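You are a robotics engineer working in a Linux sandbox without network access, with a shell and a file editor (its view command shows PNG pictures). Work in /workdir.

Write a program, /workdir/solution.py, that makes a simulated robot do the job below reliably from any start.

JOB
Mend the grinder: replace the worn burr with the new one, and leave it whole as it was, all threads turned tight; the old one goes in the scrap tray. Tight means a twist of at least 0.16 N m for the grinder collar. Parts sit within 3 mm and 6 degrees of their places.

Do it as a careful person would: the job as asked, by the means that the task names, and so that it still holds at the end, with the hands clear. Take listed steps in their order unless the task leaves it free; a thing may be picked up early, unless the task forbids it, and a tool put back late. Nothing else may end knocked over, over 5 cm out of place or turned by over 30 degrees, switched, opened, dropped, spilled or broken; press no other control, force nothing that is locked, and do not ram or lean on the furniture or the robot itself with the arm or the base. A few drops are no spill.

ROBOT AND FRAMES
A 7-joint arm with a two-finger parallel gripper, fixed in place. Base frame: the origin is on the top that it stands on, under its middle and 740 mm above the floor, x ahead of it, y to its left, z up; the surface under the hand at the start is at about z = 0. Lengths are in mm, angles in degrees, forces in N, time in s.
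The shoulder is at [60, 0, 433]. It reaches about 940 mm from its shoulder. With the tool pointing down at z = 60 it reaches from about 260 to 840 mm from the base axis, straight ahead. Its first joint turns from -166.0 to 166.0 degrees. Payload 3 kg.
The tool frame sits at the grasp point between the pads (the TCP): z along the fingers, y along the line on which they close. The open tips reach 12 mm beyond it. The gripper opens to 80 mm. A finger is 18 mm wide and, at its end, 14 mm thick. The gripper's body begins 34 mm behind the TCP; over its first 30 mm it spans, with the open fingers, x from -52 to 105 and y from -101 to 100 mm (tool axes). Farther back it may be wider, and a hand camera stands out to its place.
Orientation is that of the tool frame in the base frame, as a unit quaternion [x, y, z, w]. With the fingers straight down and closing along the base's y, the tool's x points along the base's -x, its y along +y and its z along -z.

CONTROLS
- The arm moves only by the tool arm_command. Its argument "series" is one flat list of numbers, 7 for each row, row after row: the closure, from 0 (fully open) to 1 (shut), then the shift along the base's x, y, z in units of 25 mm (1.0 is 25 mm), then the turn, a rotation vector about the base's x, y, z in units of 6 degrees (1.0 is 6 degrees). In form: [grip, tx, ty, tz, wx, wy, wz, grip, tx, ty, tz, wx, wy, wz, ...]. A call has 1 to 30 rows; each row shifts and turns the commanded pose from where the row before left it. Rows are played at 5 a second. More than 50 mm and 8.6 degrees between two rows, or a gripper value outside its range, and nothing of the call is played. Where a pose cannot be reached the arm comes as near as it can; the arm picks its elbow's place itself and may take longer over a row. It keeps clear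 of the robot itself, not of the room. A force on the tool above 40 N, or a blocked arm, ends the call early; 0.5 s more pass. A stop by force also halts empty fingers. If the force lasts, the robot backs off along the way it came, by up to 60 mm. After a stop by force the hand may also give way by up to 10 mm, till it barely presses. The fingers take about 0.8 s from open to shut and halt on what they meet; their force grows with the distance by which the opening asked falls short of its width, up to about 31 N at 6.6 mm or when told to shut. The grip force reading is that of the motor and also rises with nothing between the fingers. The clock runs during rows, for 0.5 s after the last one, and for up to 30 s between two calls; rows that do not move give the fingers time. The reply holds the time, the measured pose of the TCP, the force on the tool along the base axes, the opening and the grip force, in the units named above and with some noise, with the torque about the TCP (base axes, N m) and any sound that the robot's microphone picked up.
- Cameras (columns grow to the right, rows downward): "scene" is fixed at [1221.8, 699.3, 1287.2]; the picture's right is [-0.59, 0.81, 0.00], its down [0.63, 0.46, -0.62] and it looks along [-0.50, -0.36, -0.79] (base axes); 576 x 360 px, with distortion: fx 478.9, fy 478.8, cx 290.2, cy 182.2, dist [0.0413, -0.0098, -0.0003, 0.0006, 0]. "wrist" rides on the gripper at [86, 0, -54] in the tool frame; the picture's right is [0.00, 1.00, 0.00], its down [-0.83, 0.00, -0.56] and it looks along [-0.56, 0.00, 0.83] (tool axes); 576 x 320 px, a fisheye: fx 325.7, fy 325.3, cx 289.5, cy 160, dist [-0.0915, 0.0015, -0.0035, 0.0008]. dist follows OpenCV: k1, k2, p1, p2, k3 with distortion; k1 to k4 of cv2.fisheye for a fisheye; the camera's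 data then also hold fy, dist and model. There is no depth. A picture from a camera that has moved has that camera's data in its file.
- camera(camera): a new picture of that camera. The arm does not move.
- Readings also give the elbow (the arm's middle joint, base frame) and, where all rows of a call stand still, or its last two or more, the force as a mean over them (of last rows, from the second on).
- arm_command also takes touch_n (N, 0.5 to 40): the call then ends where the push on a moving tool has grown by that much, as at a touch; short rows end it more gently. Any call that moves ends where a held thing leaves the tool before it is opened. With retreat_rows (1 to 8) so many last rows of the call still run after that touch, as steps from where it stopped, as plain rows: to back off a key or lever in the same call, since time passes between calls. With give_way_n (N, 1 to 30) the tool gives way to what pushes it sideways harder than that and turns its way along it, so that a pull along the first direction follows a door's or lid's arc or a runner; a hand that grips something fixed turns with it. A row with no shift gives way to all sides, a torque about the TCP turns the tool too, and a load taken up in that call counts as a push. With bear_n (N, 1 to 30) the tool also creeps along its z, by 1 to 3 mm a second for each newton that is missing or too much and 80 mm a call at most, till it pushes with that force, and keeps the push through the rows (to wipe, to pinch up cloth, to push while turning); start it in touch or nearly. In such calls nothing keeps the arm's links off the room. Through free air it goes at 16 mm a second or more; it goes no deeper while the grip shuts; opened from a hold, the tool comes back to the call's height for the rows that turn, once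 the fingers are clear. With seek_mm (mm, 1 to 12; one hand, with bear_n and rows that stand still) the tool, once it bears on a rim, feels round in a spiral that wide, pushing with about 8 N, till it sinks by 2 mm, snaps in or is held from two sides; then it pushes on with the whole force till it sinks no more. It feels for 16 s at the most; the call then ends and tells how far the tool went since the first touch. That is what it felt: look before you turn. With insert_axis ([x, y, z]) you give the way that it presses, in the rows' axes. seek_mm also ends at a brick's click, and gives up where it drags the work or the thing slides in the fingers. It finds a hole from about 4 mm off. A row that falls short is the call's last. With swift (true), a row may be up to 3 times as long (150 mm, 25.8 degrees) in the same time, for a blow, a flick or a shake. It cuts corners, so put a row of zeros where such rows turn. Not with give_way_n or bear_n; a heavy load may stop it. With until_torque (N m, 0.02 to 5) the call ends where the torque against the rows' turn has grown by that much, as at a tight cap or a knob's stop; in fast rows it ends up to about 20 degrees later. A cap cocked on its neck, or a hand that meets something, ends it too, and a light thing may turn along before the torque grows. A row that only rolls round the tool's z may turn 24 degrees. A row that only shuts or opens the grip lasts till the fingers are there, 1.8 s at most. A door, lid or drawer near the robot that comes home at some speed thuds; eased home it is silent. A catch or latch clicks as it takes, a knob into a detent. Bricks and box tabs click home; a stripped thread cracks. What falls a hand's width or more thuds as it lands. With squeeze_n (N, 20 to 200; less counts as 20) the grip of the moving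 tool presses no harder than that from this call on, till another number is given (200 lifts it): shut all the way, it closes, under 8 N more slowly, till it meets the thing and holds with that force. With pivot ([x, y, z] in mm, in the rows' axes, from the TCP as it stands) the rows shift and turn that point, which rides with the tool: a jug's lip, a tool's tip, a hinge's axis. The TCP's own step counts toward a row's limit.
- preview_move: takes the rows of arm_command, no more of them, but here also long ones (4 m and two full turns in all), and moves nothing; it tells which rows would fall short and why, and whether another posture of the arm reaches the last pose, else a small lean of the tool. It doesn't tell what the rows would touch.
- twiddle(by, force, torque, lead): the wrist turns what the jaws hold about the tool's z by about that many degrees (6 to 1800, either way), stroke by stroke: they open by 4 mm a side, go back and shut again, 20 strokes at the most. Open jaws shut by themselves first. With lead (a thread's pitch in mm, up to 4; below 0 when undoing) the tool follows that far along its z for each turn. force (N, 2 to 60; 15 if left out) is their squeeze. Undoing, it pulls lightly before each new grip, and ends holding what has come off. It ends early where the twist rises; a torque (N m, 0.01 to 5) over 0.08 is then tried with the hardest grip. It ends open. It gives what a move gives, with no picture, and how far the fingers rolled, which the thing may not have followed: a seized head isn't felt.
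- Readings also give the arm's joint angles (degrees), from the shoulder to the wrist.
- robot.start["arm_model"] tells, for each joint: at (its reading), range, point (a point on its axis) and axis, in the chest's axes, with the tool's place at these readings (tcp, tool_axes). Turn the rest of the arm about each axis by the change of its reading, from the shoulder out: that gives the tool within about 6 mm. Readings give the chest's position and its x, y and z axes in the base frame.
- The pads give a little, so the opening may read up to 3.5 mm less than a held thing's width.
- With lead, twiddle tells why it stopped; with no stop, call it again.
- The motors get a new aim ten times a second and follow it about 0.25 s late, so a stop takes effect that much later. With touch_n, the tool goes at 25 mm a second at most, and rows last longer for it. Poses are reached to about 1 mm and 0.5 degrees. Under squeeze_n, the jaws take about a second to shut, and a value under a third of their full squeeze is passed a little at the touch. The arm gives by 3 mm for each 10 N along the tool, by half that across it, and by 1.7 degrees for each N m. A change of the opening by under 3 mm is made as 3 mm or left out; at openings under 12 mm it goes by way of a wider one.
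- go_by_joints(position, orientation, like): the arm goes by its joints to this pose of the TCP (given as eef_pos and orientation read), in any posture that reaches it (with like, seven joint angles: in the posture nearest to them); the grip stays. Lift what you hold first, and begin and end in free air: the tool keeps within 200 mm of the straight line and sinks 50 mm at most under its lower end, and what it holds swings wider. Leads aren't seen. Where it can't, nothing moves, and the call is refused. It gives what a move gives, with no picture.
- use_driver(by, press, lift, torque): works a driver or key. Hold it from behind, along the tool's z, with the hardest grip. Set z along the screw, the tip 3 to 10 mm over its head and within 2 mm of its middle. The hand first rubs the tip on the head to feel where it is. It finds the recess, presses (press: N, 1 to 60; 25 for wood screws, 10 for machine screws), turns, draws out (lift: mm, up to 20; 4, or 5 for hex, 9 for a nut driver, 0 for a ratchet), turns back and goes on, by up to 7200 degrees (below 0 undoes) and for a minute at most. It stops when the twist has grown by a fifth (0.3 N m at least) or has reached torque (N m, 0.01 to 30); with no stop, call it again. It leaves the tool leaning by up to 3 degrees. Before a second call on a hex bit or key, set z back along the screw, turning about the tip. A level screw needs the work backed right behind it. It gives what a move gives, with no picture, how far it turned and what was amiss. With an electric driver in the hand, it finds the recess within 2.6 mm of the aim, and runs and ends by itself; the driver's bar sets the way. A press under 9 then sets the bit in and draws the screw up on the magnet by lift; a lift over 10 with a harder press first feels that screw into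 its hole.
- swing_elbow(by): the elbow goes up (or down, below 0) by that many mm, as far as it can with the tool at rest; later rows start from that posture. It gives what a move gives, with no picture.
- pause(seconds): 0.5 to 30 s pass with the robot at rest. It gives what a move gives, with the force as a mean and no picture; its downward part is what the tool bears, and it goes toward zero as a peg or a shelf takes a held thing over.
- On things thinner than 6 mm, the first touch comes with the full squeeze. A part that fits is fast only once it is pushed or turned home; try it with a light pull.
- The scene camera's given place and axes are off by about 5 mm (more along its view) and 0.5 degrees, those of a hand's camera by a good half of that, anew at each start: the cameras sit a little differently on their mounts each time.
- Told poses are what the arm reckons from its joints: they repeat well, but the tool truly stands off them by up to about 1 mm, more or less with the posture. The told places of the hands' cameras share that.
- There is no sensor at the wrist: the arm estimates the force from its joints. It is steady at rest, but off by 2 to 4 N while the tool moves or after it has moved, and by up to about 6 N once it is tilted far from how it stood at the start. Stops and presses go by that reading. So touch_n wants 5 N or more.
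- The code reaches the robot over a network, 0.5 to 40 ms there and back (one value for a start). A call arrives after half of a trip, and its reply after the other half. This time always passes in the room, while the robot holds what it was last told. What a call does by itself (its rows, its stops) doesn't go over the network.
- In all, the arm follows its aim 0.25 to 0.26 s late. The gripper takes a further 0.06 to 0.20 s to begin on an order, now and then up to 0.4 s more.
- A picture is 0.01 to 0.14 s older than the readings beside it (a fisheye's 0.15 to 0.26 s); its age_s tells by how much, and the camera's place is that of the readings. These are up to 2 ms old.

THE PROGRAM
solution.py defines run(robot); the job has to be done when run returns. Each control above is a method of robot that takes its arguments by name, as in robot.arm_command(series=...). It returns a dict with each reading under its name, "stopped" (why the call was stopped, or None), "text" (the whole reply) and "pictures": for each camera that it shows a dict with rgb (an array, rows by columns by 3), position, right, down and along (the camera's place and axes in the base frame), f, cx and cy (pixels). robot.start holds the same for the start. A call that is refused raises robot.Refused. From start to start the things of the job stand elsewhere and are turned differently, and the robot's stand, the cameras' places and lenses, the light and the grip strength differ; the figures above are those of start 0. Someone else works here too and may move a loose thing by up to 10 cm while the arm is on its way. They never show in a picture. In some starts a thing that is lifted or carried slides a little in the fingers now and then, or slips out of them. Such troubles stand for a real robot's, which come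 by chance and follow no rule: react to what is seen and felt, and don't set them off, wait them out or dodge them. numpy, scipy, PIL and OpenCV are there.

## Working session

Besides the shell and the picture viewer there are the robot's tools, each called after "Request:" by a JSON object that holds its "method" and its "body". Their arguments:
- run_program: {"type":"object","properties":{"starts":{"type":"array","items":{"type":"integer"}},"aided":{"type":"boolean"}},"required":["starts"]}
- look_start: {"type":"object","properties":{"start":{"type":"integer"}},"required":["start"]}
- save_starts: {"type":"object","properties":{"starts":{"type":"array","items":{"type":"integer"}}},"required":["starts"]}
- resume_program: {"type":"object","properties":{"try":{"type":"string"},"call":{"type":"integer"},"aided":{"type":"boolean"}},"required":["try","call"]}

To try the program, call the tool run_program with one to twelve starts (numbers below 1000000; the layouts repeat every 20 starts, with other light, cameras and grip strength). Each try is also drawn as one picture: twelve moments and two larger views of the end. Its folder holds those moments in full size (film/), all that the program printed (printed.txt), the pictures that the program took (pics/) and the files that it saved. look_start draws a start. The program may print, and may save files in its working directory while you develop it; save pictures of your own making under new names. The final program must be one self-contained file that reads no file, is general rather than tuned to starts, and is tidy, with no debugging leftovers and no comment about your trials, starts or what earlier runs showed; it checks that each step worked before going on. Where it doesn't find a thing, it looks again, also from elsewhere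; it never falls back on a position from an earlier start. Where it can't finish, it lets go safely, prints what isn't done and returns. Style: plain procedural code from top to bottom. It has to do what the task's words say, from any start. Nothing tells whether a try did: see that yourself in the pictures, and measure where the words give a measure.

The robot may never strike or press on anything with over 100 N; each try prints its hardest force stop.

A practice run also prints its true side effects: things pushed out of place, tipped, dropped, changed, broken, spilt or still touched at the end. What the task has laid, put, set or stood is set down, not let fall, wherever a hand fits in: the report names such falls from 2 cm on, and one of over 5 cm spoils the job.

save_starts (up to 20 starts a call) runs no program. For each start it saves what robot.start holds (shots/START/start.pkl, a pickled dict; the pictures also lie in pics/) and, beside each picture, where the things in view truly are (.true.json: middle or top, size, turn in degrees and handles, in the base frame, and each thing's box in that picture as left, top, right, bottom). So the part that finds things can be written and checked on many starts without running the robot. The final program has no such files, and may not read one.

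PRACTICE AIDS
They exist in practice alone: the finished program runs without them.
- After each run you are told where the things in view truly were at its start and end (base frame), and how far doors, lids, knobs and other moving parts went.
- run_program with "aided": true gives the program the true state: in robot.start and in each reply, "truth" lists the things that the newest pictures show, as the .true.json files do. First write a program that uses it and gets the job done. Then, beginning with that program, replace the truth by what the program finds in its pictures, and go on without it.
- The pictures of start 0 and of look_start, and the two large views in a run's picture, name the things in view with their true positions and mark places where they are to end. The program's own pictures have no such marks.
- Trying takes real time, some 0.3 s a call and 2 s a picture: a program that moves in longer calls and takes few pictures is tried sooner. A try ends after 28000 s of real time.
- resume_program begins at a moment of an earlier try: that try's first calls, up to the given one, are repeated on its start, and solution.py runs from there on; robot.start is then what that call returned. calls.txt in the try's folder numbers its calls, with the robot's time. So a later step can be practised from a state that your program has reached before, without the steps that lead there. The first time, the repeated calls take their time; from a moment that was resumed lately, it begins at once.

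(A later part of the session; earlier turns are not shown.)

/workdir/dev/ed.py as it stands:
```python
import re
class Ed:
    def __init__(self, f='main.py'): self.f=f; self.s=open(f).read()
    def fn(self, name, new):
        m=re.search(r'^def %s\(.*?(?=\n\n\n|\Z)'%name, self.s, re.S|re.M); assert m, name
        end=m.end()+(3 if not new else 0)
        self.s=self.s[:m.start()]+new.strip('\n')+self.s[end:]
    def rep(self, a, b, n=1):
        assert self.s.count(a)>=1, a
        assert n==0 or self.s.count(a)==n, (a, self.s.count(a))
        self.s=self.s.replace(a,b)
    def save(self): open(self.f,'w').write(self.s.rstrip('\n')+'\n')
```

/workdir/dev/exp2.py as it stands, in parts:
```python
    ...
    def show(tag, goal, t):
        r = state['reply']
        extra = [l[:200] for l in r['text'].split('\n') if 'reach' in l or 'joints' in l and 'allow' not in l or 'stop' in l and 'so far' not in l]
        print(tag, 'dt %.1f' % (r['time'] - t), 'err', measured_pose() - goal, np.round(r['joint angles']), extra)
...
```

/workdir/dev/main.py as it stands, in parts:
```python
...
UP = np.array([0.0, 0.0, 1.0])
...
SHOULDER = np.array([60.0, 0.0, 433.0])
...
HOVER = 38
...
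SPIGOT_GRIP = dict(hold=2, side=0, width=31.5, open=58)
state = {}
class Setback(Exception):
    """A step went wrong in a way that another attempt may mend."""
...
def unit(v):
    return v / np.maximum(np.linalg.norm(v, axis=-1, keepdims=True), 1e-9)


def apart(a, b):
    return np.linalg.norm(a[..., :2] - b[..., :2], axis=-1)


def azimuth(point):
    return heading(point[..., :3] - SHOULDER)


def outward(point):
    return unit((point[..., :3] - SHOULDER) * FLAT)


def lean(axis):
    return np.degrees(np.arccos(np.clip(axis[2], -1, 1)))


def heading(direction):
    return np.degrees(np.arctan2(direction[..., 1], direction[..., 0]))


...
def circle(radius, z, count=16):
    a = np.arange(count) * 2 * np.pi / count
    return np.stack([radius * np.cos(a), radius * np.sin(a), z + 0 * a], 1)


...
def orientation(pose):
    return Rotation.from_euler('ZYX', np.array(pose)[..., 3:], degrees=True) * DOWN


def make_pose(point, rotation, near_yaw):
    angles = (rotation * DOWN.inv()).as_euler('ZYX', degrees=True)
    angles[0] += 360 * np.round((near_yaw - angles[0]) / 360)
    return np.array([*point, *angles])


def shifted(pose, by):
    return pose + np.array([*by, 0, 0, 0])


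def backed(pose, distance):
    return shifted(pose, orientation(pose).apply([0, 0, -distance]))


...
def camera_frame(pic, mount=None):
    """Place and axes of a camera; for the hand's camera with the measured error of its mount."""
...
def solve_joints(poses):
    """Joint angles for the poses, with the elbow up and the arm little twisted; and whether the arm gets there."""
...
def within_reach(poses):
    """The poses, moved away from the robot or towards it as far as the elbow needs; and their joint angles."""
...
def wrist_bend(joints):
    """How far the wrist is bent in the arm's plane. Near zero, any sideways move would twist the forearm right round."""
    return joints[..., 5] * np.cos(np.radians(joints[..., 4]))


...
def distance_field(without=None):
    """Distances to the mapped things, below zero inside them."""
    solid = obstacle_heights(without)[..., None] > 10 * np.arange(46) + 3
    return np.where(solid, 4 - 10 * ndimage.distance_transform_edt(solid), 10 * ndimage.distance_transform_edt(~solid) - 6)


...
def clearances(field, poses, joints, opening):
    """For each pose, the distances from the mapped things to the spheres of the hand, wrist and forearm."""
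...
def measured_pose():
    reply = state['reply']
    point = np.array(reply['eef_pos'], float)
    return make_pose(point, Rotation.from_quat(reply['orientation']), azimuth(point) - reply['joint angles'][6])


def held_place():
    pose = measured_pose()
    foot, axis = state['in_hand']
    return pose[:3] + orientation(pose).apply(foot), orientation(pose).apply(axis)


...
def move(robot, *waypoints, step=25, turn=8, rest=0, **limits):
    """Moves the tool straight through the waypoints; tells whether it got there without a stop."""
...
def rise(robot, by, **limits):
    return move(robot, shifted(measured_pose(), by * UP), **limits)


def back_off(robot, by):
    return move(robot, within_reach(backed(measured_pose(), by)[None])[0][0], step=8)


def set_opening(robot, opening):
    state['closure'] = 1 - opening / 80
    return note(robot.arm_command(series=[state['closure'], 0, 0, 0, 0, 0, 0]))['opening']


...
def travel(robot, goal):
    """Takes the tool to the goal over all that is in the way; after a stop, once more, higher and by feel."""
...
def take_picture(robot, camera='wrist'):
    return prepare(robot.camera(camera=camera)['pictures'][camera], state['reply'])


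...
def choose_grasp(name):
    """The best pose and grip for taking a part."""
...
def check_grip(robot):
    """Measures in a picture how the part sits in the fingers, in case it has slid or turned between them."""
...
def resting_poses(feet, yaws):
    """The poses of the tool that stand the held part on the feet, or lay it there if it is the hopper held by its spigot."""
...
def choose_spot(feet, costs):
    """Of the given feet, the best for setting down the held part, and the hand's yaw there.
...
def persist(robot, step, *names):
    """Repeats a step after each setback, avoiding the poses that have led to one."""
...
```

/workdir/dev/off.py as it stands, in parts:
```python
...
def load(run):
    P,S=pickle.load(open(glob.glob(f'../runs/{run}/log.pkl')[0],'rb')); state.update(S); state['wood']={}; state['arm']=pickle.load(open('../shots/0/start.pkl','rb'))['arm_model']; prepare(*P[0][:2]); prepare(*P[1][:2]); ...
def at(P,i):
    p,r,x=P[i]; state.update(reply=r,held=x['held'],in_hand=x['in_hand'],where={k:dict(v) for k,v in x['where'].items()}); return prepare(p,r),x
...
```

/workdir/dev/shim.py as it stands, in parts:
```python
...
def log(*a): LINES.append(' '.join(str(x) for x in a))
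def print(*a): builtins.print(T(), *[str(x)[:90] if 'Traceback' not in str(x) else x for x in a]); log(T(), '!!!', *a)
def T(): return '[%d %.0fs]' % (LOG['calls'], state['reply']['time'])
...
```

```bash
cd /workdir/dev && cp main.py main_v25.py && cat > e27.py <<'E'
from ed import Ed
e=Ed()
e.rep('''    """Measures in a picture how the part sits in the fingers, in case it has slid or turned between them."""
    name, pic = state['held'], take_picture(robot)
    foot, axis = held_place()
''','''    """Measures in a picture how the part sits in the fingers, in case it has slid or turned. Seen end on, that does not show."""
    name, pic = state['held'], take_picture(robot)
    foot, axis = held_place()
    if abs(unit(camera_frame(pic)[0] - pic['tcp']) @ axis) > 0.75:
        return
''')
e.fn('set_down','''
def set_down(robot, foot, yaw, shifts, leeway):
    """Lowers the held part onto foot, trying the small shifts until it is borne at most leeway too high, and lets go."""
    name = state['held']
    for shift in shifts:
        travel(robot, resting_poses(foot + HOVER * UP, yaw))
        check_grip(robot)
        pose = resting_poses(foot + shift, yaw)
        above = shifted(pose, 18 * UP)
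        if move(robot, shifted(pose, HOVER * UP), above, step=4, rest=2, touch_n=7):
            if move(robot, above, shifted(pose, -(6 + leeway) * UP), step=2, touch_n=6) or not state['reply']['stopped']:
                break
            if measured_pose()[2] < pose[2] + leeway:
                state['where'][name].update(foot=foot, axis=held_place()[1] if state['grip'] is SPIGOT_GRIP else UP, yaw=yaw, fell=False)
                state['held'] = None
                set_opening(robot, state['grip']['open'])
                back_off(robot, 30)
                return
        rise(robot, pose[2] + HOVER - measured_pose()[2], step=6)
    raise Setback(f'the {name} did not go down into its place')
''')
e.rep("""    set_down(robot, *choose_spot(feet, costs), np.zeros((2, 3)))
""","""    if is_held_aslant():
        costs += 0.5 * np.maximum(130 - bare[fit], 0)
    set_down(robot, *choose_spot(feet, costs), np.zeros((2, 3)), 8)
""")
e.rep("apart(shifts, shifts[0])), np.zeros((2, 3)))","apart(shifts, shifts[0])), np.zeros((2, 3)), 8)")
e.rep("circle(1.3, 0, 5)]))","circle(1.3, 0, 5)]), 2.2)")
e.rep("        if lean(-state['in_hand'][1]) > 6:\n","        if is_held_aslant():\n")
e.rep('''def lose_part():''','''def is_held_aslant():
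    return lean(-state['in_hand'][1]) > 6


def lose_part():''')
e.fn('let_go','''
def let_go(robot):
    """Sets down what the hand still holds, on a bare spot if it can, else on whatever lies under it."""
    try:
        persist(robot, park)
    except Stuck:
        state['held'] = None
        upright = within_reach(measured_pose()[None] * [1, 1, 1, 1, 0, 0])[0][0]
        move(robot, upright, upright * [1, 1, 0, 1, 1, 1], step=4, touch_n=6)
        if state['reply']['stopped']:
            set_opening(robot, state['grip']['open'])
''')
e.rep("< [175, 178]","< [188, 191]")
e.save()
E
python3 e27.py && cat > t28.py <<'E'
from off import *
def ld(r):
    P=load(r); m=state['tray']
    if not isinstance(m,dict):
        c=np.array([[-70,-60],[70,-60],[70,60],[-70,60.]])+m[:2]; state['tray']=dict(middle=m,walls=np.linspace(c,np.roll(c,1,0),20).reshape(-1,2))
    state.update(failed=[],grip=None); return P
for r in ('025_start24','025_start35','025_start30','025_start39','025_start22','025_start58','025_start21','022_start16','022_start6'):
    P=ld(r)
    i=[i for i,p in enumerate(P) if p[2]['held']=='new burr'][0]-1
    pic,x=at(P,i); state['held']=None
    for big in (0,1):
        if big:
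            g=state['grid']; pl=(np.abs(g[..., :2] - [-18, 40]) < [188, 191]).all(-1); state['heights'][pl]=np.maximum(state['heights'][pl],100)
        p,g=choose_grasp('new burr'); j=solve_joints(p[None])[0]
        print(r,big,'rho %d az %d'%(apart(p,SHOULDER),azimuth(p)),p,np.round(j[0]),'room %.0f'%clearances(distance_field('new burr'),p[None],j,g['open']).min())
E
python3 t28.py
```

```text
025_start24 0 rho 321 az 63 [205.3 287.   28.5  48.1   0.    0. ] [ 63.  39.  -0. 157.   0. -16.  15.] room -10
025_start24 1 rho 321 az 63 [205.3 287.   28.5  93.1   0.    0. ] [ 63.  39.   0. 157.  -0. -16. -30.] room -8
025_start35 0 rho 199 az -60 [ 159.1 -173.1   32.5  -60.2   36.     0. ] [-60.  35.   0. 157.   0.  24.   0.] room 7
025_start35 1 rho 199 az -60 [ 159.1 -173.1   32.5  -60.2   36.     0. ] [-60.  35.   0. 157.   0.  24.   0.] room 5
025_start30 0 rho 220 az -8 [278.6 -32.2  31.1  21.6  24.    0. ] [ 15.  36. -12. 162.   0.   6. -18.] room 34
025_start30 1 rho 220 az -8 [278.6 -32.2  31.1  21.6  24.    0. ] [ 15.  36. -12. 162.   0.   6. -18.] room 19
025_start39 0 rho 305 az 41 [287.2 203.6  28.5  56.9   0.    0. ] [ 42.  39.   0. 160.  -0. -19. -15.] room 28
025_start39 1 rho 305 az 41 [287.2 203.6  28.5  56.9   0.    0. ] [ 42.  39.   0. 160.  -0. -19. -15.] room 15
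025_start22 0 rho 258 az -62 [ 180.1 -228.3   28.5   87.8    0.     0. ] [ -62.   42.    0.  166.   -0.  -27. -150.] room 16
025_start22 1 rho 258 az -62 [ 180.1 -228.3   28.5  102.8    0.     0. ] [ -62.   42.    0.  166.   -0.  -27. -165.] room 16
025_start58 0 rho 264 az 31 [286.4 136.1  28.5  76.    0.    0. ] [ 31.  41.   0. 165.  -0. -26. -45.] room 12
025_start58 1 rho 264 az 31 [286.4 136.1  28.5  91.    0.    0. ] [ 31.  41.   0. 165.  -0. -26. -60.] room 10
025_start21 0 rho 242 az 63 [169.5 216.8  32.5  48.2  36.   -0. ] [ 51.  36.   7. 151.   3.  29.   6.] room 3
025_start21 1 rho 242 az 63 [169.5 216.8  32.5  48.2  36.   -0. ] [ 51.  36.   7. 151.   3.  29.   6.] room -7Traceback (most recent call last):
  File "/workdir/dev/t28.py", line 9, in <module>
    i=[i for i,p in enumerate(P) if p[2]['held']=='new burr'][0]-1
      ~~~~~~~~~~~~~~~~~~~~~~~~~~~~~~~~~~~~~~~~~~~~~~~~~~~~~~~^^^
IndexError: list index out of range
```

```bash
cd /workdir/dev && cat > stage.py <<'E'


# ======== staged drop (development only) ========
STAGE = dict(name='hopper', done=False, tilt=45, nth=1)
RNG = np.random.default_rng()
_set_down = set_down
def set_down(robot, foot, yaw, shifts, leeway):
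    if state['held'] == STAGE['name'] and not STAGE['done']:
        STAGE['done'] = True
        travel(robot, resting_poses(foot + 50 * UP, yaw))
        pose = measured_pose()
        out = outward(pose)
        for _ in range(30):
            a = RNG.uniform(0, 2 * np.pi)
            turn = Rotation.from_rotvec(STAGE['tilt'] * np.array([np.cos(a), np.sin(a), 0]), degrees=True)
            middle = held_place()[0] + 45 * UP
            goal = make_pose(middle + turn.apply(pose[:3] - middle), turn * orientation(pose), pose[3])
            j, ok = solve_joints(goal[None])
            if ok[0] and wrist_bend(j[0]) > 15 and clearances(distance_field(), goal[None], j, 30).min() > 15:
                break
        else:
            log('no staging pose')
        move(robot, goal, step=8, turn=5, rest=2)
        log(T(), 'staged drop towards', heading(turn.apply(UP)) - azimuth(pose), 'from radial')
        robot.arm_command(series=[0.4, 0, 0, 0, 0, 0, 0])
        held, state['held'] = state['held'], None
        state['closure'] = 0.4
        move(robot, backed(measured_pose(), 50))
        move(robot, shifted(pose, 60 * UP))
        state['held'] = held
        set_opening(robot, 0)
    return _set_down(robot, foot, yaw, shifts, leeway)
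def _run(robot):
    state.clear()
    state.update(reply=robot.start, arm=robot.start['arm_model'], wood={}, held=None, grip=None, closure=0, screwed=True)
    try:
        persist(robot, survey)
        for step in [(put_aside, 'lid'), (put_aside, 'hopper'), (build_in, 'hopper'), (build_in, 'lid')]:
            persist(robot, *step)
        print('staged done')
    except (Stuck, robot.Refused) as reason:
        print('Giving up', reason)
        if state['held']:
            let_go(robot)
    state['held'] = None
    back_off(robot, 100)
E
cat main.py shim.py stage.py > ../solution.py && python3 -c "import ast;ast.parse(open('../solution.py').read())"
```

```text
(no output)
```

Request:
{"method": "run_program", "body": {"starts": [0,1,3,5,7,8,11,13], "aided": true}}

```text
start 0: the program ran to its end; ended at 1591 s after 536 calls; force stops 5, the hardest at 44 N; side effects: none; picture: runs/026_start0/film.png
truly, at the start (base frame, mm): new burr middle [598.0, 260.0, 12.0], turned 89.0 degrees; bean hopper middle [470.0, 160.0, 187.0], turned -180.0 degrees; hopper lid middle [470.0, 160.0, 239.0], turned -180.0 degrees; grinder collar middle [470.0, 160.0, 133.0], turned -180.0 degrees; scrap tray top [240.0, 220.0, 4.0], turned -180.0 degrees; grinder body middle [470.0, 188.0, 64.0], turned -180.0 degrees; scrap tray middle [240.0, 220.0, 14.0], turned -180.0 degrees
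truly, at the end (base frame, mm): new burr middle [598.0, 260.0, 12.0], turned 89.0 degrees; pressure ring middle [470.0, 160.0, 132.0], turned -180.0 degrees; bean hopper middle [766.0, -148.0, 47.0], turned -128.0 degrees; hopper lid middle [761.0, 210.0, 15.0], turned -169.0 degrees; grinder collar middle [470.0, 160.0, 133.0], turned -180.0 degrees; scrap tray top [240.0, 220.0, 4.0], turned -180.0 degrees; leaflet middle [952.0, -109.0, 133.0], turned -160.0 degrees; grinder body middle [470.0, 188.0, 64.0], turned -180.0 degrees
[70 108s] the hopper slipped out of the fingers; trying again
[93 161s] the hopper slipped out of the fingers; trying again
[112 197s] the hopper slipped out of the fingers; trying again
[136 252s] the hopper slipped out of the fingers; trying again
[237 572s] the fingers did not close on the hopper; trying again
[346 951s] the hand did not get through; trying again
[477 1402s] the hopper was not seen clearly; trying again
[534 1590s] the hand did not get through; trying again
[535 1590s] Giving up the hand did not get through
[536 1591s] real 1437 s, cpu 689

start 1: the program ran to its end; ended at 1694 s after 617 calls; force stops 0; side effects: none; picture: runs/026_start1/film.png
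truly, at the start (base frame, mm): new burr middle [269.0, 221.0, 12.0], turned -95.0 degrees; bean hopper middle [276.0, 403.0, 187.0], turned 45.0 degrees; hopper lid middle [276.0, 403.0, 239.0], turned 45.0 degrees; grinder collar middle [276.0, 403.0, 133.0], turned 45.0 degrees; scrap tray top [481.0, 523.0, 4.0], turned 45.0 degrees
truly, at the end (base frame, mm): new burr middle [269.0, 221.0, 12.0], turned -95.0 degrees; pressure ring middle [276.0, 403.0, 132.0], turned 45.0 degrees; bean hopper middle [311.0, 621.0, 35.0], turned 171.0 degrees; hopper lid middle [389.0, 653.0, 15.0], turned 32.0 degrees; grinder collar middle [276.0, 403.0, 133.0], turned 45.0 degrees; scrap tray top [481.0, 523.0, 4.0], turned 45.0 degrees; grinder body middle [295.0, 384.0, 64.0], turned 45.0 degrees; scrap tray middle [481.0, 523.0, 14.0], turned 45.0 degrees
[72 116s] the hopper slipped out of the fingers; trying again
[189 494s] the hopper was not seen clearly; trying again
[320 876s] the hopper was not seen clearly; trying again
[430 1191s] the fingers did not close on the hopper; trying again
[473 1310s] the fingers did not close on the hopper; trying again
[520 1452s] the fingers did not close on the hopper; trying again
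[573 1572s] the fingers did not close on the hopper; trying again
[615 1689s] the fingers did not close on the hopper; trying again
[616 1690s] Giving up the fingers did not close on the hopper
[617 1694s] real 1345 s, cpu 628

start 3: the program ran to its end; ended at 322 s after 208 calls; force stops 0; side effects: pressed on wall end with the arm or base; picture: runs/026_start3/film.png
truly, at the start (base frame, mm): new burr middle [321.0, 740.0, 12.0], turned 119.0 degrees; bean hopper middle [219.0, 445.0, 187.0], turned -135.0 degrees; hopper lid middle [219.0, 445.0, 239.0], turned -135.0 degrees; grinder collar middle [219.0, 445.0, 133.0], turned -135.0 degrees; scrap tray top [14.0, 325.0, 4.0], turned -135.0 degrees; grinder body middle [200.0, 465.0, 64.0], turned -135.0 degrees
truly, at the end (base frame, mm): new burr middle [321.0, 740.0, 12.0], turned 119.0 degrees; bean hopper middle [219.0, 445.0, 187.0], turned -121.0 degrees; hopper lid middle [219.0, 445.0, 239.0], turned -135.0 degrees; grinder collar middle [219.0, 445.0, 133.0], turned -135.0 degrees; scrap tray top [14.0, 325.0, 4.0], turned -135.0 degrees; grinder body middle [200.0, 465.0, 64.0], turned -135.0 degrees
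[75 112s] the hopper slipped out of the fingers; trying again
[117 179s] the hopper did not go down into its place; trying again
[135 207s] the hopper did not go down into its place; trying again
[203 319s] staged done
[204 322s] real 286 s, cpu 34

start 5: the program ran to its end; ended at 384 s after 212 calls; force stops 0; side effects: none; picture: runs/026_start5/film.png
truly, at the start (base frame, mm): new burr middle [253.0, 232.0, 12.0], turned 18.0 degrees; bean hopper middle [276.0, 403.0, 187.0], turned 45.0 degrees; hopper lid middle [276.0, 403.0, 239.0], turned 45.0 degrees; grinder collar middle [276.0, 403.0, 133.0], turned 45.0 degrees; scrap tray top [481.0, 523.0, 4.0], turned 45.0 degrees; leaflet middle [-49.0, 502.0, 133.0], turned 44.0 degrees
truly, at the end (base frame, mm): new burr middle [253.0, 232.0, 12.0], turned 18.0 degrees; bean hopper middle [276.0, 403.0, 187.0], turned -38.0 degrees; hopper lid middle [276.0, 403.0, 239.0], turned 45.0 degrees; grinder collar middle [276.0, 403.0, 133.0], turned 45.0 degrees; scrap tray top [481.0, 523.0, 4.0], turned 45.0 degrees; grinder body middle [295.0, 384.0, 64.0], turned 45.0 degrees
[70 111s] the hopper slipped out of the fingers; trying again
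[211 381s] staged done
[212 384s] real 326 s, cpu 51

start 7: the program ran to its end; ended at 242 s after 152 calls; force stops 0; side effects: none; picture: runs/026_start7/film.png
truly, at the start (base frame, mm): new burr middle [335.0, 203.0, 12.0], turned -146.0 degrees; bean hopper middle [311.0, 368.0, 187.0], turned 45.0 degrees; hopper lid middle [311.0, 368.0, 239.0], turned 45.0 degrees; grinder collar middle [311.0, 368.0, 133.0], turned 45.0 degrees; scrap tray top [516.0, 488.0, 4.0], turned 45.0 degrees; leaflet middle [-3.0, 467.0, 133.0], turned 34.0 degrees
truly, at the end (base frame, mm): new burr middle [335.0, 203.0, 12.0], turned -146.0 degrees; bean hopper middle [311.0, 368.0, 187.0], turned -28.0 degrees; hopper lid middle [311.0, 368.0, 239.0], turned -18.0 degrees; grinder collar middle [311.0, 368.0, 133.0], turned 45.0 degrees; scrap tray top [516.0, 488.0, 4.0], turned 45.0 degrees; grinder body middle [330.0, 348.0, 64.0], turned 45.0 degrees
[73 107s] the hopper slipped out of the fingers; trying again
[123 192s] the lid slipped out of the fingers; trying again
[151 239s] staged done
[152 242s] real 196 s, cpu 23

start 8: the program ran to its end; ended at 261 s after 154 calls; force stops 0; side effects: none; picture: runs/026_start8/film.png
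truly, at the start (base frame, mm): new burr middle [347.0, 76.0, 12.0], turned -59.0 degrees; bean hopper middle [480.0, 90.0, 187.0], turned 0.0 degrees; hopper lid middle [480.0, 90.0, 239.0], turned 0.0 degrees; grinder collar middle [480.0, 90.0, 133.0], turned 0.0 degrees; scrap tray top [710.0, 30.0, 4.0], turned 0.0 degrees; grinder body middle [480.0, 62.0, 64.0], turned 0.0 degrees
truly, at the end (base frame, mm): new burr middle [347.0, 76.0, 12.0], turned -59.0 degrees; bean hopper middle [480.0, 91.0, 187.0], turned -81.0 degrees; hopper lid middle [480.0, 91.0, 239.0], turned 0.0 degrees; grinder collar middle [480.0, 90.0, 133.0], turned 0.0 degrees; scrap tray top [710.0, 30.0, 4.0], turned 0.0 degrees; grinder body middle [480.0, 62.0, 64.0], turned 0.0 degrees
[71 112s] the hopper slipped out of the fingers; trying again
[153 258s] staged done
[154 261s] real 228 s, cpu 31

start 11: the program ran to its end; ended at 511 s after 253 calls; force stops 0; side effects: none; picture: runs/026_start11/film.png
truly, at the start (base frame, mm): new burr middle [589.0, 270.0, 12.0], turned 38.0 degrees; bean hopper middle [420.0, 210.0, 187.0], turned -180.0 degrees; hopper lid middle [420.0, 210.0, 239.0], turned -180.0 degrees; grinder collar middle [420.0, 210.0, 133.0], turned -180.0 degrees; scrap tray top [190.0, 270.0, 4.0], turned -180.0 degrees; grinder body middle [420.0, 238.0, 64.0], turned -180.0 degrees
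truly, at the end (base frame, mm): new burr middle [589.0, 270.0, 12.0], turned 38.0 degrees; pressure ring middle [420.0, 210.0, 132.0], turned -180.0 degrees; bean hopper middle [443.0, -60.0, 35.0], turned -132.0 degrees; hopper lid middle [710.0, 220.0, 15.0], turned -117.0 degrees; grinder collar middle [420.0, 210.0, 133.0], turned -180.0 degrees; scrap tray top [190.0, 270.0, 4.0], turned -180.0 degrees; grinder body middle [420.0, 238.0, 64.0], turned -180.0 degrees; scrap tray middle [190.0, 270.0, 14.0], turned -180.0 degrees; leaflet middle [769.0, -80.0, 133.0], turned 165.0 degrees
[75 117s] the hopper slipped out of the fingers; trying again
[106 188s] the hopper slipped out of the fingers; trying again
[133 241s] the hand did not get through; trying again
[139 262s] the hand did not get through; trying again
[161 305s] the hand did not get through; trying again
[197 382s] the hopper does not stand on the bench; trying again
[227 457s] the hopper does not stand on the bench; trying again
[251 504s] the hopper does not stand on the bench; trying again
[252 508s] Giving up the hopper does not stand on the bench
[253 511s] real 383 s, cpu 65

start 13: the program ran to its end; ended at 233 s after 143 calls; force stops 0; side effects: none; picture: runs/026_start13/film.png
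truly, at the start (base frame, mm): new burr middle [186.0, 285.0, 12.0], turned 27.0 degrees; bean hopper middle [311.0, 368.0, 187.0], turned 45.0 degrees; hopper lid middle [311.0, 368.0, 239.0], turned 45.0 degrees; grinder collar middle [311.0, 368.0, 133.0], turned 45.0 degrees; scrap tray top [516.0, 488.0, 4.0], turned 45.0 degrees
truly, at the end (base frame, mm): new burr middle [186.0, 285.0, 12.0], turned 27.0 degrees; bean hopper middle [311.0, 367.0, 187.0], turned 44.0 degrees; hopper lid middle [311.0, 368.0, 239.0], turned 45.0 degrees; grinder collar middle [311.0, 368.0, 133.0], turned 45.0 degrees; scrap tray top [516.0, 488.0, 4.0], turned 45.0 degrees; grinder body middle [331.0, 348.0, 64.0], turned 45.0 degrees
[69 107s] the hopper slipped out of the fingers; trying again
[142 230s] staged done
[143 233s] real 196 s, cpu 22
```

```bash
cd /workdir/runs && for s in 3 5 7 8 13; do echo "== $s"; sed -n '/staged drop/,$p' 026_start$s/log.txt | grep -v straighten | cut -c1-210 | head -24; done
```

```text
== 3
[71 107s] staged drop towards 92.34515299394131 from radial
[75 112s] !!! the hopper slipped out of the fingers; trying again
[83 125s] pic 15 see hopper [403.2 146.4  16. ] lean [-28.3  44.7] m 0.77 TRUE [382.0, 178.0] z[-42.0, 112.0] tilt 68
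[90 139s] pic 16 see hopper [404.6 144.7  17.5] lean [-28.7  44.5] m 0.81 TRUE [382.0, 178.0] z[-42.0, 112.0] tilt 68
[94 143s] pic 17 see hopper [404.9 144.5  17.1] lean [-28.8  44.5] m 0.79 TRUE [382.0, 178.0] z[-42.0, 112.0] tilt 68
[99 151s] grip hopper [326.6 183.1  47.9 122.9  50.    0. ] err [ 0.3 -0.   0.6 -0.4  0.1 -0.4] op 3.2 j [111.  55. -41. 148.  -9.  21. -40.]
    [104 161s] go_by_joints REFUSED it found no way there; nothing moved
[106 162s] pic 18 held hopper [ 22.7 -44.   77.6] [-16.9  -0.5] change [-0.9  0.8  0.1] at [327.7 194.1  37.7] TRUE [329.0, 194.0] z[36.0, 126.0] tilt 1
    [108 165s] arm_command [312.4, 153.7, 95.3] op 3.2 F [0.3, 2.2, -2.5] ['the forearm leant on something, up to 63 N', 'stopped in row 5: the arm was blocked (forearm on something outside); the commanded pose
[108 167s]    down False [ 0.1 -0.3 20.9] F [0.3, 2.2, -2.5] [312.3 154.   66.4 156.  -17.2  -0.6] [ 151.  -31. -144.  160.  -45.   13. -105.]
    [109 167s] arm_command [312.3, 154.8, 100.4] op 3.2 F [1.0, 2.0, -3.1] ['the forearm leant on something, up to 15 N', 'stopped in row 3: the arm was blocked; the commanded pose is now the measured one']
[109 168s]    stop {'step': 6} [ -0.1   1.1 -18.    0.1   0.    0.1]
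    [110 168s] arm_command [311.8, 154.3, 118.4] op 3.2 F [-1.2, 4.9, -1.6] ['the forearm leant on something, up to 21 N']
    [111 169s] go_by_joints [311.2, 153.7, 118.4] op 3.2 F [-0.3, 1.9, -2.5] ['the forearm leant on something, up to 48 N', 'stopped: the arm was blocked (forearm on something outside); the commanded pose is no
    [113 172s] go_by_joints [301.0, 153.5, 114.8] op 3.2 F [1.3, 3.5, -2.2] ['the forearm leant on something, up to 66 N', 'stopped: the arm was blocked (forearm on something outside); the commanded pose is now
    [113 174s] go_by_joints REFUSED it found no way there; nothing moved
[115 174s] pic 19 held hopper [ 22.7 -43.8  77.6] [-16.9  -0.5] change [-0.   0.2  0. ] at [329.5 195.1  38.1] TRUE [330.0, 195.0] z[37.0, 126.0] tilt 0
    [116 174s] arm_command [314.6, 151.7, 109.1] op 3.2 F [-2.0, 2.5, -1.3] ['the forearm leant on something, up to 62 N', 'stopped in row 5: the arm was blocked (forearm on something outside); the commanded po
[116 178s]    stop {'step': 4, 'rest': 2, 'touch_n': 7} [ 2.2 -2.5 10.7 -0.2  0.1  0.1]
[117 179s] !!! the hopper did not go down into its place; trying again
    [121 185s] go_by_joints REFUSED it found no way there; nothing moved
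[123 186s] pic 20 held hopper [ 22.6 -44.   77.6] [-16.9  -0.5] change [-0.1 -0.2  0. ] at [268.7 255.4  37.8] TRUE [270.0, 255.0] z[37.0, 126.0] tilt 0
    [124 186s] arm_command [265.5, 210.5, 109.8] op 3.2 F [0.5, 1.3, -3.7] ['the forearm leant on something, up to 73 N', 'stopped in row 5: the arm was blocked (forearm on something outside); the commanded pos
[124 190s]    stop {'step': 4, 'rest': 2, 'touch_n': 7} [ 2.  -0.5 11.4  0.5  0.7  0.3]
== 5
[66 105s] staged drop towards -70.76065201098683 from radial
[70 111s] !!! the hopper slipped out of the fingers; trying again
[76 121s] pic 15 see hopper None TRUE [45.0, 380.0] z[-29.0, 98.0] tilt 68
[80 130s] pic 16 see hopper None TRUE [45.0, 380.0] z[-29.0, 98.0] tilt 68
[84 139s] pic 17 see hopper [ 44.2 341.7  16. ] lean [ 1.1 52.9] m 0.76 TRUE [45.0, 380.0] z[-29.0, 98.0] tilt 68
[89 155s] pic 18 see hopper [ 43.9 338.4  18. ] lean [ 1.3 53.1] m 0.87 TRUE [45.0, 380.0] z[-29.0, 98.0] tilt 68
[92 158s] pic 19 see hopper [ 43.9 338.6  18.2] lean [ 1.3 53.1] m 0.87 TRUE [45.0, 380.0] z[-29.0, 98.0] tilt 68
[96 166s] grip hopper [ 90.5 412.5  48.6 268.6 -38.    0. ] err [-0.1 -0.8 -0.3  0.4  0.  -0.3] op 3.4 j [  83.   43.    3.  119.   -4.   56. -179.]
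[105 191s] pic 20 held hopper [-39.7 -44.8  69.5] [28.6  0. ] change [0. 0. 0.] at [206.3 713.   38. ] TRUE [207.0, 714.0] z[37.0, 126.0] tilt 1
[107 196s]    down False [0.9 0.7 6.1] F [2.1, -0.8, 1.8] [215.3 757.   66.1 -11.6  30.    0. ] [65. 81. 16. 42. 15. 64. 73.]
[112 202s] pic 21 see hopper [207.1 714.1   0. ] lean [0. 0.] m 0.87 TRUE [207.0, 714.0] z[0.0, 88.0] tilt 0
[117 213s] pic 22 see collar [275.9 403.  109. ] lean [0. 0.] m 0.80 TRUE [276.0, 403.0] z[109.0, 156.0] tilt 0
[122 223s] pic 23 see hopper None TRUE [271.0, 727.0] z[-39.0, 109.0] tilt 68
[128 241s] pic 24 see hopper [309.9 734.5  16. ] lean [-52.1  -9.6] m 0.81 TRUE [271.0, 727.0] z[-39.0, 109.0] tilt 68
[132 250s] pic 25 see hopper [310.3 734.1  17.4] lean [-52.1  -9.9] m 0.78 TRUE [271.0, 727.0] z[-39.0, 109.0] tilt 68
[136 257s] grip hopper [245.  676.1  48.1 190.7  38.    0. ] err [ 0.8  0.7  1.8  0.1 -0.2 -0.2] op 3.1 j [107.  67. -32.  90. -20.  23. -78.]
[141 266s] pic 26 held hopper [ 38.4 -43.7  71.1] [-28.7  -0.7] change [-0.4  1.1 -0.1] at [205.5 712.   37.9] TRUE [206.0, 712.0] z[37.0, 126.0] tilt 0
[143 272s]    down False [0.4 0.3 6.6] F [-0.2, -1.7, 1.0] [222.2 671.5  66.2 198.6 -30.   -0.8] [  62.   68.   14.   64.   11.   68. -135.]
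[148 278s] pic 27 see hopper [206.1 712.7   0. ] lean [0. 0.] m 0.86 TRUE [207.0, 713.0] z[0.0, 88.0] tilt 0
[153 286s] grip hopper [230.8 675.3  83.6 213.4 -24.    0. ] err [-0.4  0.5  0.3  0.1  0.2  0.1] op 2.9 j [  66.   69.   11.   60.    4.   71. -144.]
[158 291s] pic 28 held hopper [ 33.2 -44.6  76.3] [-23.6  -0.2] change [-0.7  0.2 -0.3] at [205.  713.1  38.4] TRUE [206.0, 713.0] z[38.0, 126.0] tilt 0
[160 297s]    down False [1.4 1.2 6.6] F [-0.3, -2.1, 0.5] [221.2 670.8  69.  198.5 -24.3  -0.3] [  64.   64.   11.   70.   11.   62. -135.]
[165 303s] pic 29 see hopper [206.5 713.9   0. ] lean [0. 0.] m 0.86 TRUE [207.0, 714.0] z[0.0, 88.0] tilt 0
[169 310s] grip hopper [231.2 676.5  83.6 213.4 -24.    0. ] err [-0.7  0.1  1.  -0.2 -0.3 -0.1] op 2.9 j [  65.   69.   12.   59.    4.   72. -144.]
== 7
[69 103s] staged drop towards -24.399451448433524 from radial
    [71 103s] arm_command [348.1, 684.8, 130.6] op 47.9 F [-1.1, -0.6, -0.1] ['out of reach, approached as far as the arm can: row 1 (row 1: the arm is stretched; short by 9.0 mm and 0.0 degrees)']
[71 105s]    stop {} [-10.   -9.8 -39.9  -0.5   0.1   0.1]
[73 107s] !!! the hopper slipped out of the fingers; trying again
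[80 122s] pic 15 see hopper [287.6 681.3   0. ] lean [0. 0.] m 0.82 TRUE [287.0, 682.0] z[0.0, 88.0] tilt 0
[83 124s] pic 16 see hopper [287.7 681.6   0. ] lean [0. 0.] m 0.80 TRUE [287.0, 682.0] z[0.0, 88.0] tilt 0
[88 133s] pic 17 see collar [311.  368.1 109. ] lean [0. 0.] m 0.84 TRUE [311.0, 368.0] z[109.0, 156.0] tilt 0
[92 140s] pic 18 see hopper [287.8 681.4   0. ] lean [0. 0.] m 0.82 TRUE [287.0, 682.0] z[0.0, 88.0] tilt 0
[96 147s] grip hopper [312.5 718.8  81.  -33.5   0.    0. ] err [-0.5  0.   0.9  0.1  0.3  0. ] op 2.9 j [ 71.  69.  -0.  60.   0.  50. 104.]
[103 161s] pic 19 held hopper [ -1.2 -44.2  81.2] [ 0.1 -0.5] change [-0.5  0.6 -0.7] at [310.5 368.8 182.4] TRUE [311.0, 368.0] z[181.0, 270.0] tilt 0
[105 167s]    down False [-0.5 -0.2  0.6] F [-0.3, 0.9, 0.9] [267.1 358.8 215.6 100.7   0.1  -0.5] [ 55.   2.   5. 154.  -2.  24. -39.]
[110 172s] pic 20 see hopper [310.6 368.1 143. ] lean [0. 0.] m 0.85 TRUE [311.0, 368.0] z[143.0, 231.0] tilt 0
[113 174s] pic 21 see hopper [310.7 368.5 143. ] lean [0. 0.] m 0.85 TRUE [311.0, 368.0] z[143.0, 231.0] tilt 0
[116 181s] pic 22 see lid [421.1 618.    0. ] lean [0. 0.] m 0.89 TRUE [421.0, 618.0] z[0.0, 29.0] tilt 0
[120 188s] grip lid [421.1 618.   25.   89.7   0.    0. ] err [ 0.2  0.2  0.2 -0.2 -0.  -0.3] op 21.1 j [ 58.  67.   2.  74.  -4.  39. -28.]
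    [123 190s] arm_command [403.3, 572.7, 102.7] op 0.0 F [-0.2, 1.4, -1.3] ['stopped in row 5: the held thing left the tool; the commanded pose is now the measured one']
[123 192s] !!! the lid slipped out of the fingers; trying again
[128 200s] pic 23 see hopper [310.7 368.3 143. ] lean [0. 0.] m 0.82 TRUE [311.0, 368.0] z[143.0, 231.0] tilt 0
[132 207s] pic 24 see lid [411.7 593.    0. ] lean [0. 0.] m 0.87 TRUE [412.0, 593.0] z[0.0, 29.0] tilt 0
[135 210s] pic 25 see lid [411.7 592.8   0. ] lean [0. 0.] m 0.89 TRUE [412.0, 593.0] z[0.0, 29.0] tilt 0
[139 216s] grip lid [411.7 592.8  25.  149.3   0.    0. ] err [ 0.3 -0.1 -0.1 -0.3 -0.2  0.2] op 21.1 j [ 57.  63.   2.  83.  -3.  34. -88.]
[144 228s] pic 26 held lid [-0.5 -0.2 24.9] [-0.2  0. ] change [-0.3 -0.2  0. ] at [310.5 368.4 262.9] TRUE [311.0, 368.0] z[263.0, 292.0] tilt 0
[146 234s]    down False [0.  0.2 0.4] F [-0.3, 1.4, 1.1] [310.6 367.7 240.7 100.7  -0.2   0. ] [ 58.   2.  -2. 148.   0.  30. -46.]
[151 239s] pic 27 see lid [310.5 367.8 224. ] lean [0. 0.] m 0.84 TRUE [311.0, 368.0] z[224.0, 253.0] tilt 0
== 8
[67 107s] staged drop towards 114.31617533098341 from radial
[71 112s] !!! the hopper slipped out of the fingers; trying again
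[76 118s] pic 15 see hopper None TRUE [764.0, 213.0] z[-42.0, 111.0] tilt 68
[79 126s] pic 16 see hopper [791.  186.3  16. ] lean [-35.5  39.3] m 0.67 TRUE [764.0, 213.0] z[-42.0, 111.0] tilt 68
[83 135s] pic 17 see hopper [791.1 183.2  18.1] lean [-35.1  39.7] m 0.75 TRUE [764.0, 213.0] z[-42.0, 111.0] tilt 68
[86 138s] pic 18 see hopper [791.  183.4  18.2] lean [-35.1  39.7] m 0.73 TRUE [764.0, 213.0] z[-42.0, 111.0] tilt 68
[90 146s] grip hopper [774.8 269.2  49.  131.5  38.    0. ] err [ 1.   0.1  0.6  0.3 -0.   0.8] op 3.1 j [ 42.  76. -25.  64. -21.  40. -79.]
[98 164s] pic 19 held hopper [38.7 43.4 71.3] [-27.9   0.6] change [-0.4 -1.4  0.2] at [750.6 218.9  38.7] TRUE [749.0, 219.0] z[36.0, 126.0] tilt 1
[100 170s]    down False [ 0.4 -0.5  7.7] F [0.8, -1.2, 1.9] [740.  177.2  66.7 -12.5 -29.1   0.6] [ 33.  57. -21. 102. -13.  -1.  51.]
[105 178s] pic 20 see hopper [750.9 220.6   0. ] lean [0. 0.] m 0.73 TRUE [749.0, 220.0] z[0.0, 88.0] tilt 0
[109 184s] pic 21 see collar [480.4  90.1 109. ] lean [0. 0.] m 0.83 TRUE [480.0, 90.0] z[109.0, 156.0] tilt 0
[113 190s] pic 22 see hopper [750.5 219.7   0. ] lean [0. 0.] m 0.73 TRUE [749.0, 220.0] z[0.0, 88.0] tilt 0
[117 197s] grip hopper [760.  263.5  81.  -12.3   0.    0. ] err [ 0.4 -0.2 -0.3  0.6 -0.1 -0.2] op 2.9 j [21. 66.  0. 67. -0. 47. 32.]
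[123 209s] pic 23 held hopper [  1.  -44.8  80.9] [-0.1  0. ] change [0. 0. 0.] at [479.5  89.9 180.3] TRUE [479.0, 91.0] z[180.0, 270.0] tilt 1
[125 215s]    down False [-0.  -0.5 -0.1] F [0.5, -2.7, 0.7] [443.2 115.1 215.7  57.1  -0.1   0. ] [ 12.  -0.   4. 156.  -0.  23. -40.]
[130 221s] pic 24 see hopper [481.1  91.9 143. ] lean [0. 0.] m 0.76 TRUE [480.0, 91.0] z[143.0, 231.0] tilt 0
[133 223s] pic 25 see hopper [480.9  91.5 143. ] lean [0. 0.] m 0.78 TRUE [480.0, 91.0] z[143.0, 231.0] tilt 0
[137 230s] pic 26 see lid [590.4 300.4   0. ] lean [0. 0.] m 0.82 TRUE [590.0, 300.0] z[0.0, 29.0] tilt 0
[141 237s] grip lid [590.4 300.4  25.   59.5   0.    0. ] err [-0.2 -0.  -0.2 -0.  -0.4 -0.2] op 20.9 j [ 28.  53.   1. 106.  -3.  21. -28.]
[146 246s] pic 27 held lid [-0.3  0.  24.8] [-0.4  0. ] change [-0.3  0.  -0. ] at [481.6  91.8 261.8] TRUE [481.0, 91.0] z[262.0, 291.0] tilt 0
[148 252s]    down False [0.4 0.5 0.2] F [0.8, -3.1, -0.3] [480.7  91.1 240.6  57.1  -0.4   0. ] [ 15.  -0.  -2. 151.   0.  29. -45.]
[153 258s] pic 28 see lid [480.6  91.6 224. ] lean [0. 0.] m 0.85 TRUE [480.0, 91.0] z[224.0, 253.0] tilt 0
[153 258s] !!! staged done
[154 261s] !!! real 228 s, cpu 31
== 13
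[65 101s] staged drop towards -75.65652015691066 from radial
    [67 101s] arm_command [334.3, 678.8, 107.1] op 47.6 F [-0.6, 0.5, 0.7] ['out of reach, approached as far as the arm can: row 2 (row 2: the arm is stretched; short by 9.0 mm and 0.0 degrees)']
[67 103s]    stop {} [-18.4  -0.2 -16.8  -0.2   0.1   0.2]
[69 107s] !!! the hopper slipped out of the fingers; trying again
[73 113s] pic 15 see hopper [228.6 699.7   0. ] lean [0. 0.] m 0.71 TRUE [229.0, 701.0] z[0.0, 88.0] tilt 0
[76 117s] pic 16 see hopper [228.6 699.8   0. ] lean [0. 0.] m 0.78 TRUE [229.0, 701.0] z[0.0, 88.0] tilt 0
[80 126s] pic 17 see collar [310.7 366.8 109. ] lean [0. 0.] m 0.88 TRUE [311.0, 368.0] z[109.0, 156.0] tilt 0
[84 135s] pic 18 see hopper [229.  699.7   0. ] lean [0. 0.] m 0.80 TRUE [229.0, 701.0] z[0.0, 88.0] tilt 0
[88 142s] grip hopper [252.4 661.4  83.6 211.4 -24.    0. ] err [-0.9  0.6 -0.   0.2  0.  -0.1] op 2.3 j [  64.   67.   10.   64.    5.   69. -145.]
[94 148s] pic 19 held hopper [ 32.6 -43.8  77.1] [-23.7  -0.4] change [-1.9  1.   0.9] at [240.4 694.9  37.7] TRUE [241.0, 696.0] z[37.0, 126.0] tilt 1
[96 154s]    down False [ 0.2 -0.5  6.2] F [0.1, -0.8, 1.2] [274.3 667.2  69.4 225.5 -24.4  -0.4] [  66.   74.    8.   48.    2.   80. -157.]
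[102 162s] pic 20 see hopper [242. 697.   0.] lean [0. 0.] m 0.71 TRUE [242.0, 698.0] z[0.0, 88.0] tilt 0
[106 169s] grip hopper [286.8 697.3  81.  270.4   0.    0. ] err [ 0.5  1.1  0.1 -0.2 -0.3 -0. ] op 1.6 j [  71.   63.    1.   72.   -2.   45. -197.]
[113 181s] pic 21 held hopper [ -0.3 -44.7  81.1] [-0.3  0. ] change [0.5 0.1 0. ] at [310.4 365.3 180.7] TRUE [310.0, 366.0] z[180.0, 269.0] tilt 1
[115 188s]    down False [-0.1 -0.   0.9] F [-0.9, -0.4, -0.6] [266.9 357.8 215.9 100.6  -0.3   0. ] [ 58.   2.   2. 154.   0.  24. -41.]
[120 193s] pic 22 see hopper [310.7 367.  143. ] lean [0. 0.] m 0.77 TRUE [311.0, 367.0] z[143.0, 231.0] tilt 0
[123 195s] pic 23 see hopper [310.6 367.2 143. ] lean [0. 0.] m 0.76 TRUE [311.0, 367.0] z[143.0, 231.0] tilt 0
[126 202s] pic 24 see lid [380.8 616.2   0. ] lean [0. 0.] m 0.82 TRUE [381.0, 617.0] z[0.0, 29.0] tilt 0
[130 209s] grip lid [380.8 616.2  25.   92.5   0.    0. ] err [ 0.4  0.8 -1.  -0.1  0.1 -0.1] op 21.1 j [ 61.  64.   1.  81.  -2.  35. -29.]
[135 219s] pic 25 held lid [ 0.7  0.1 24. ] [ 0.1 -0. ] change [-0.1  0.1  0. ] at [310.9 368.3 262.4] TRUE [311.0, 369.0] z[262.0, 291.0] tilt 0
[137 225s]    down False [0.5 0.6 0.8] F [0.7, 0.4, -0.6] [310.6 367.9 239.8 100.6   0.1  -0. ] [ 52.   2.   4. 148.  -0.  30. -45.]
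[142 230s] pic 26 see lid [311.1 367.  224. ] lean [0. 0.] m 0.82 TRUE [311.0, 368.0] z[224.0, 253.0] tilt 0
[142 230s] !!! staged done
[143 233s] !!! real 196 s, cpu 22
```

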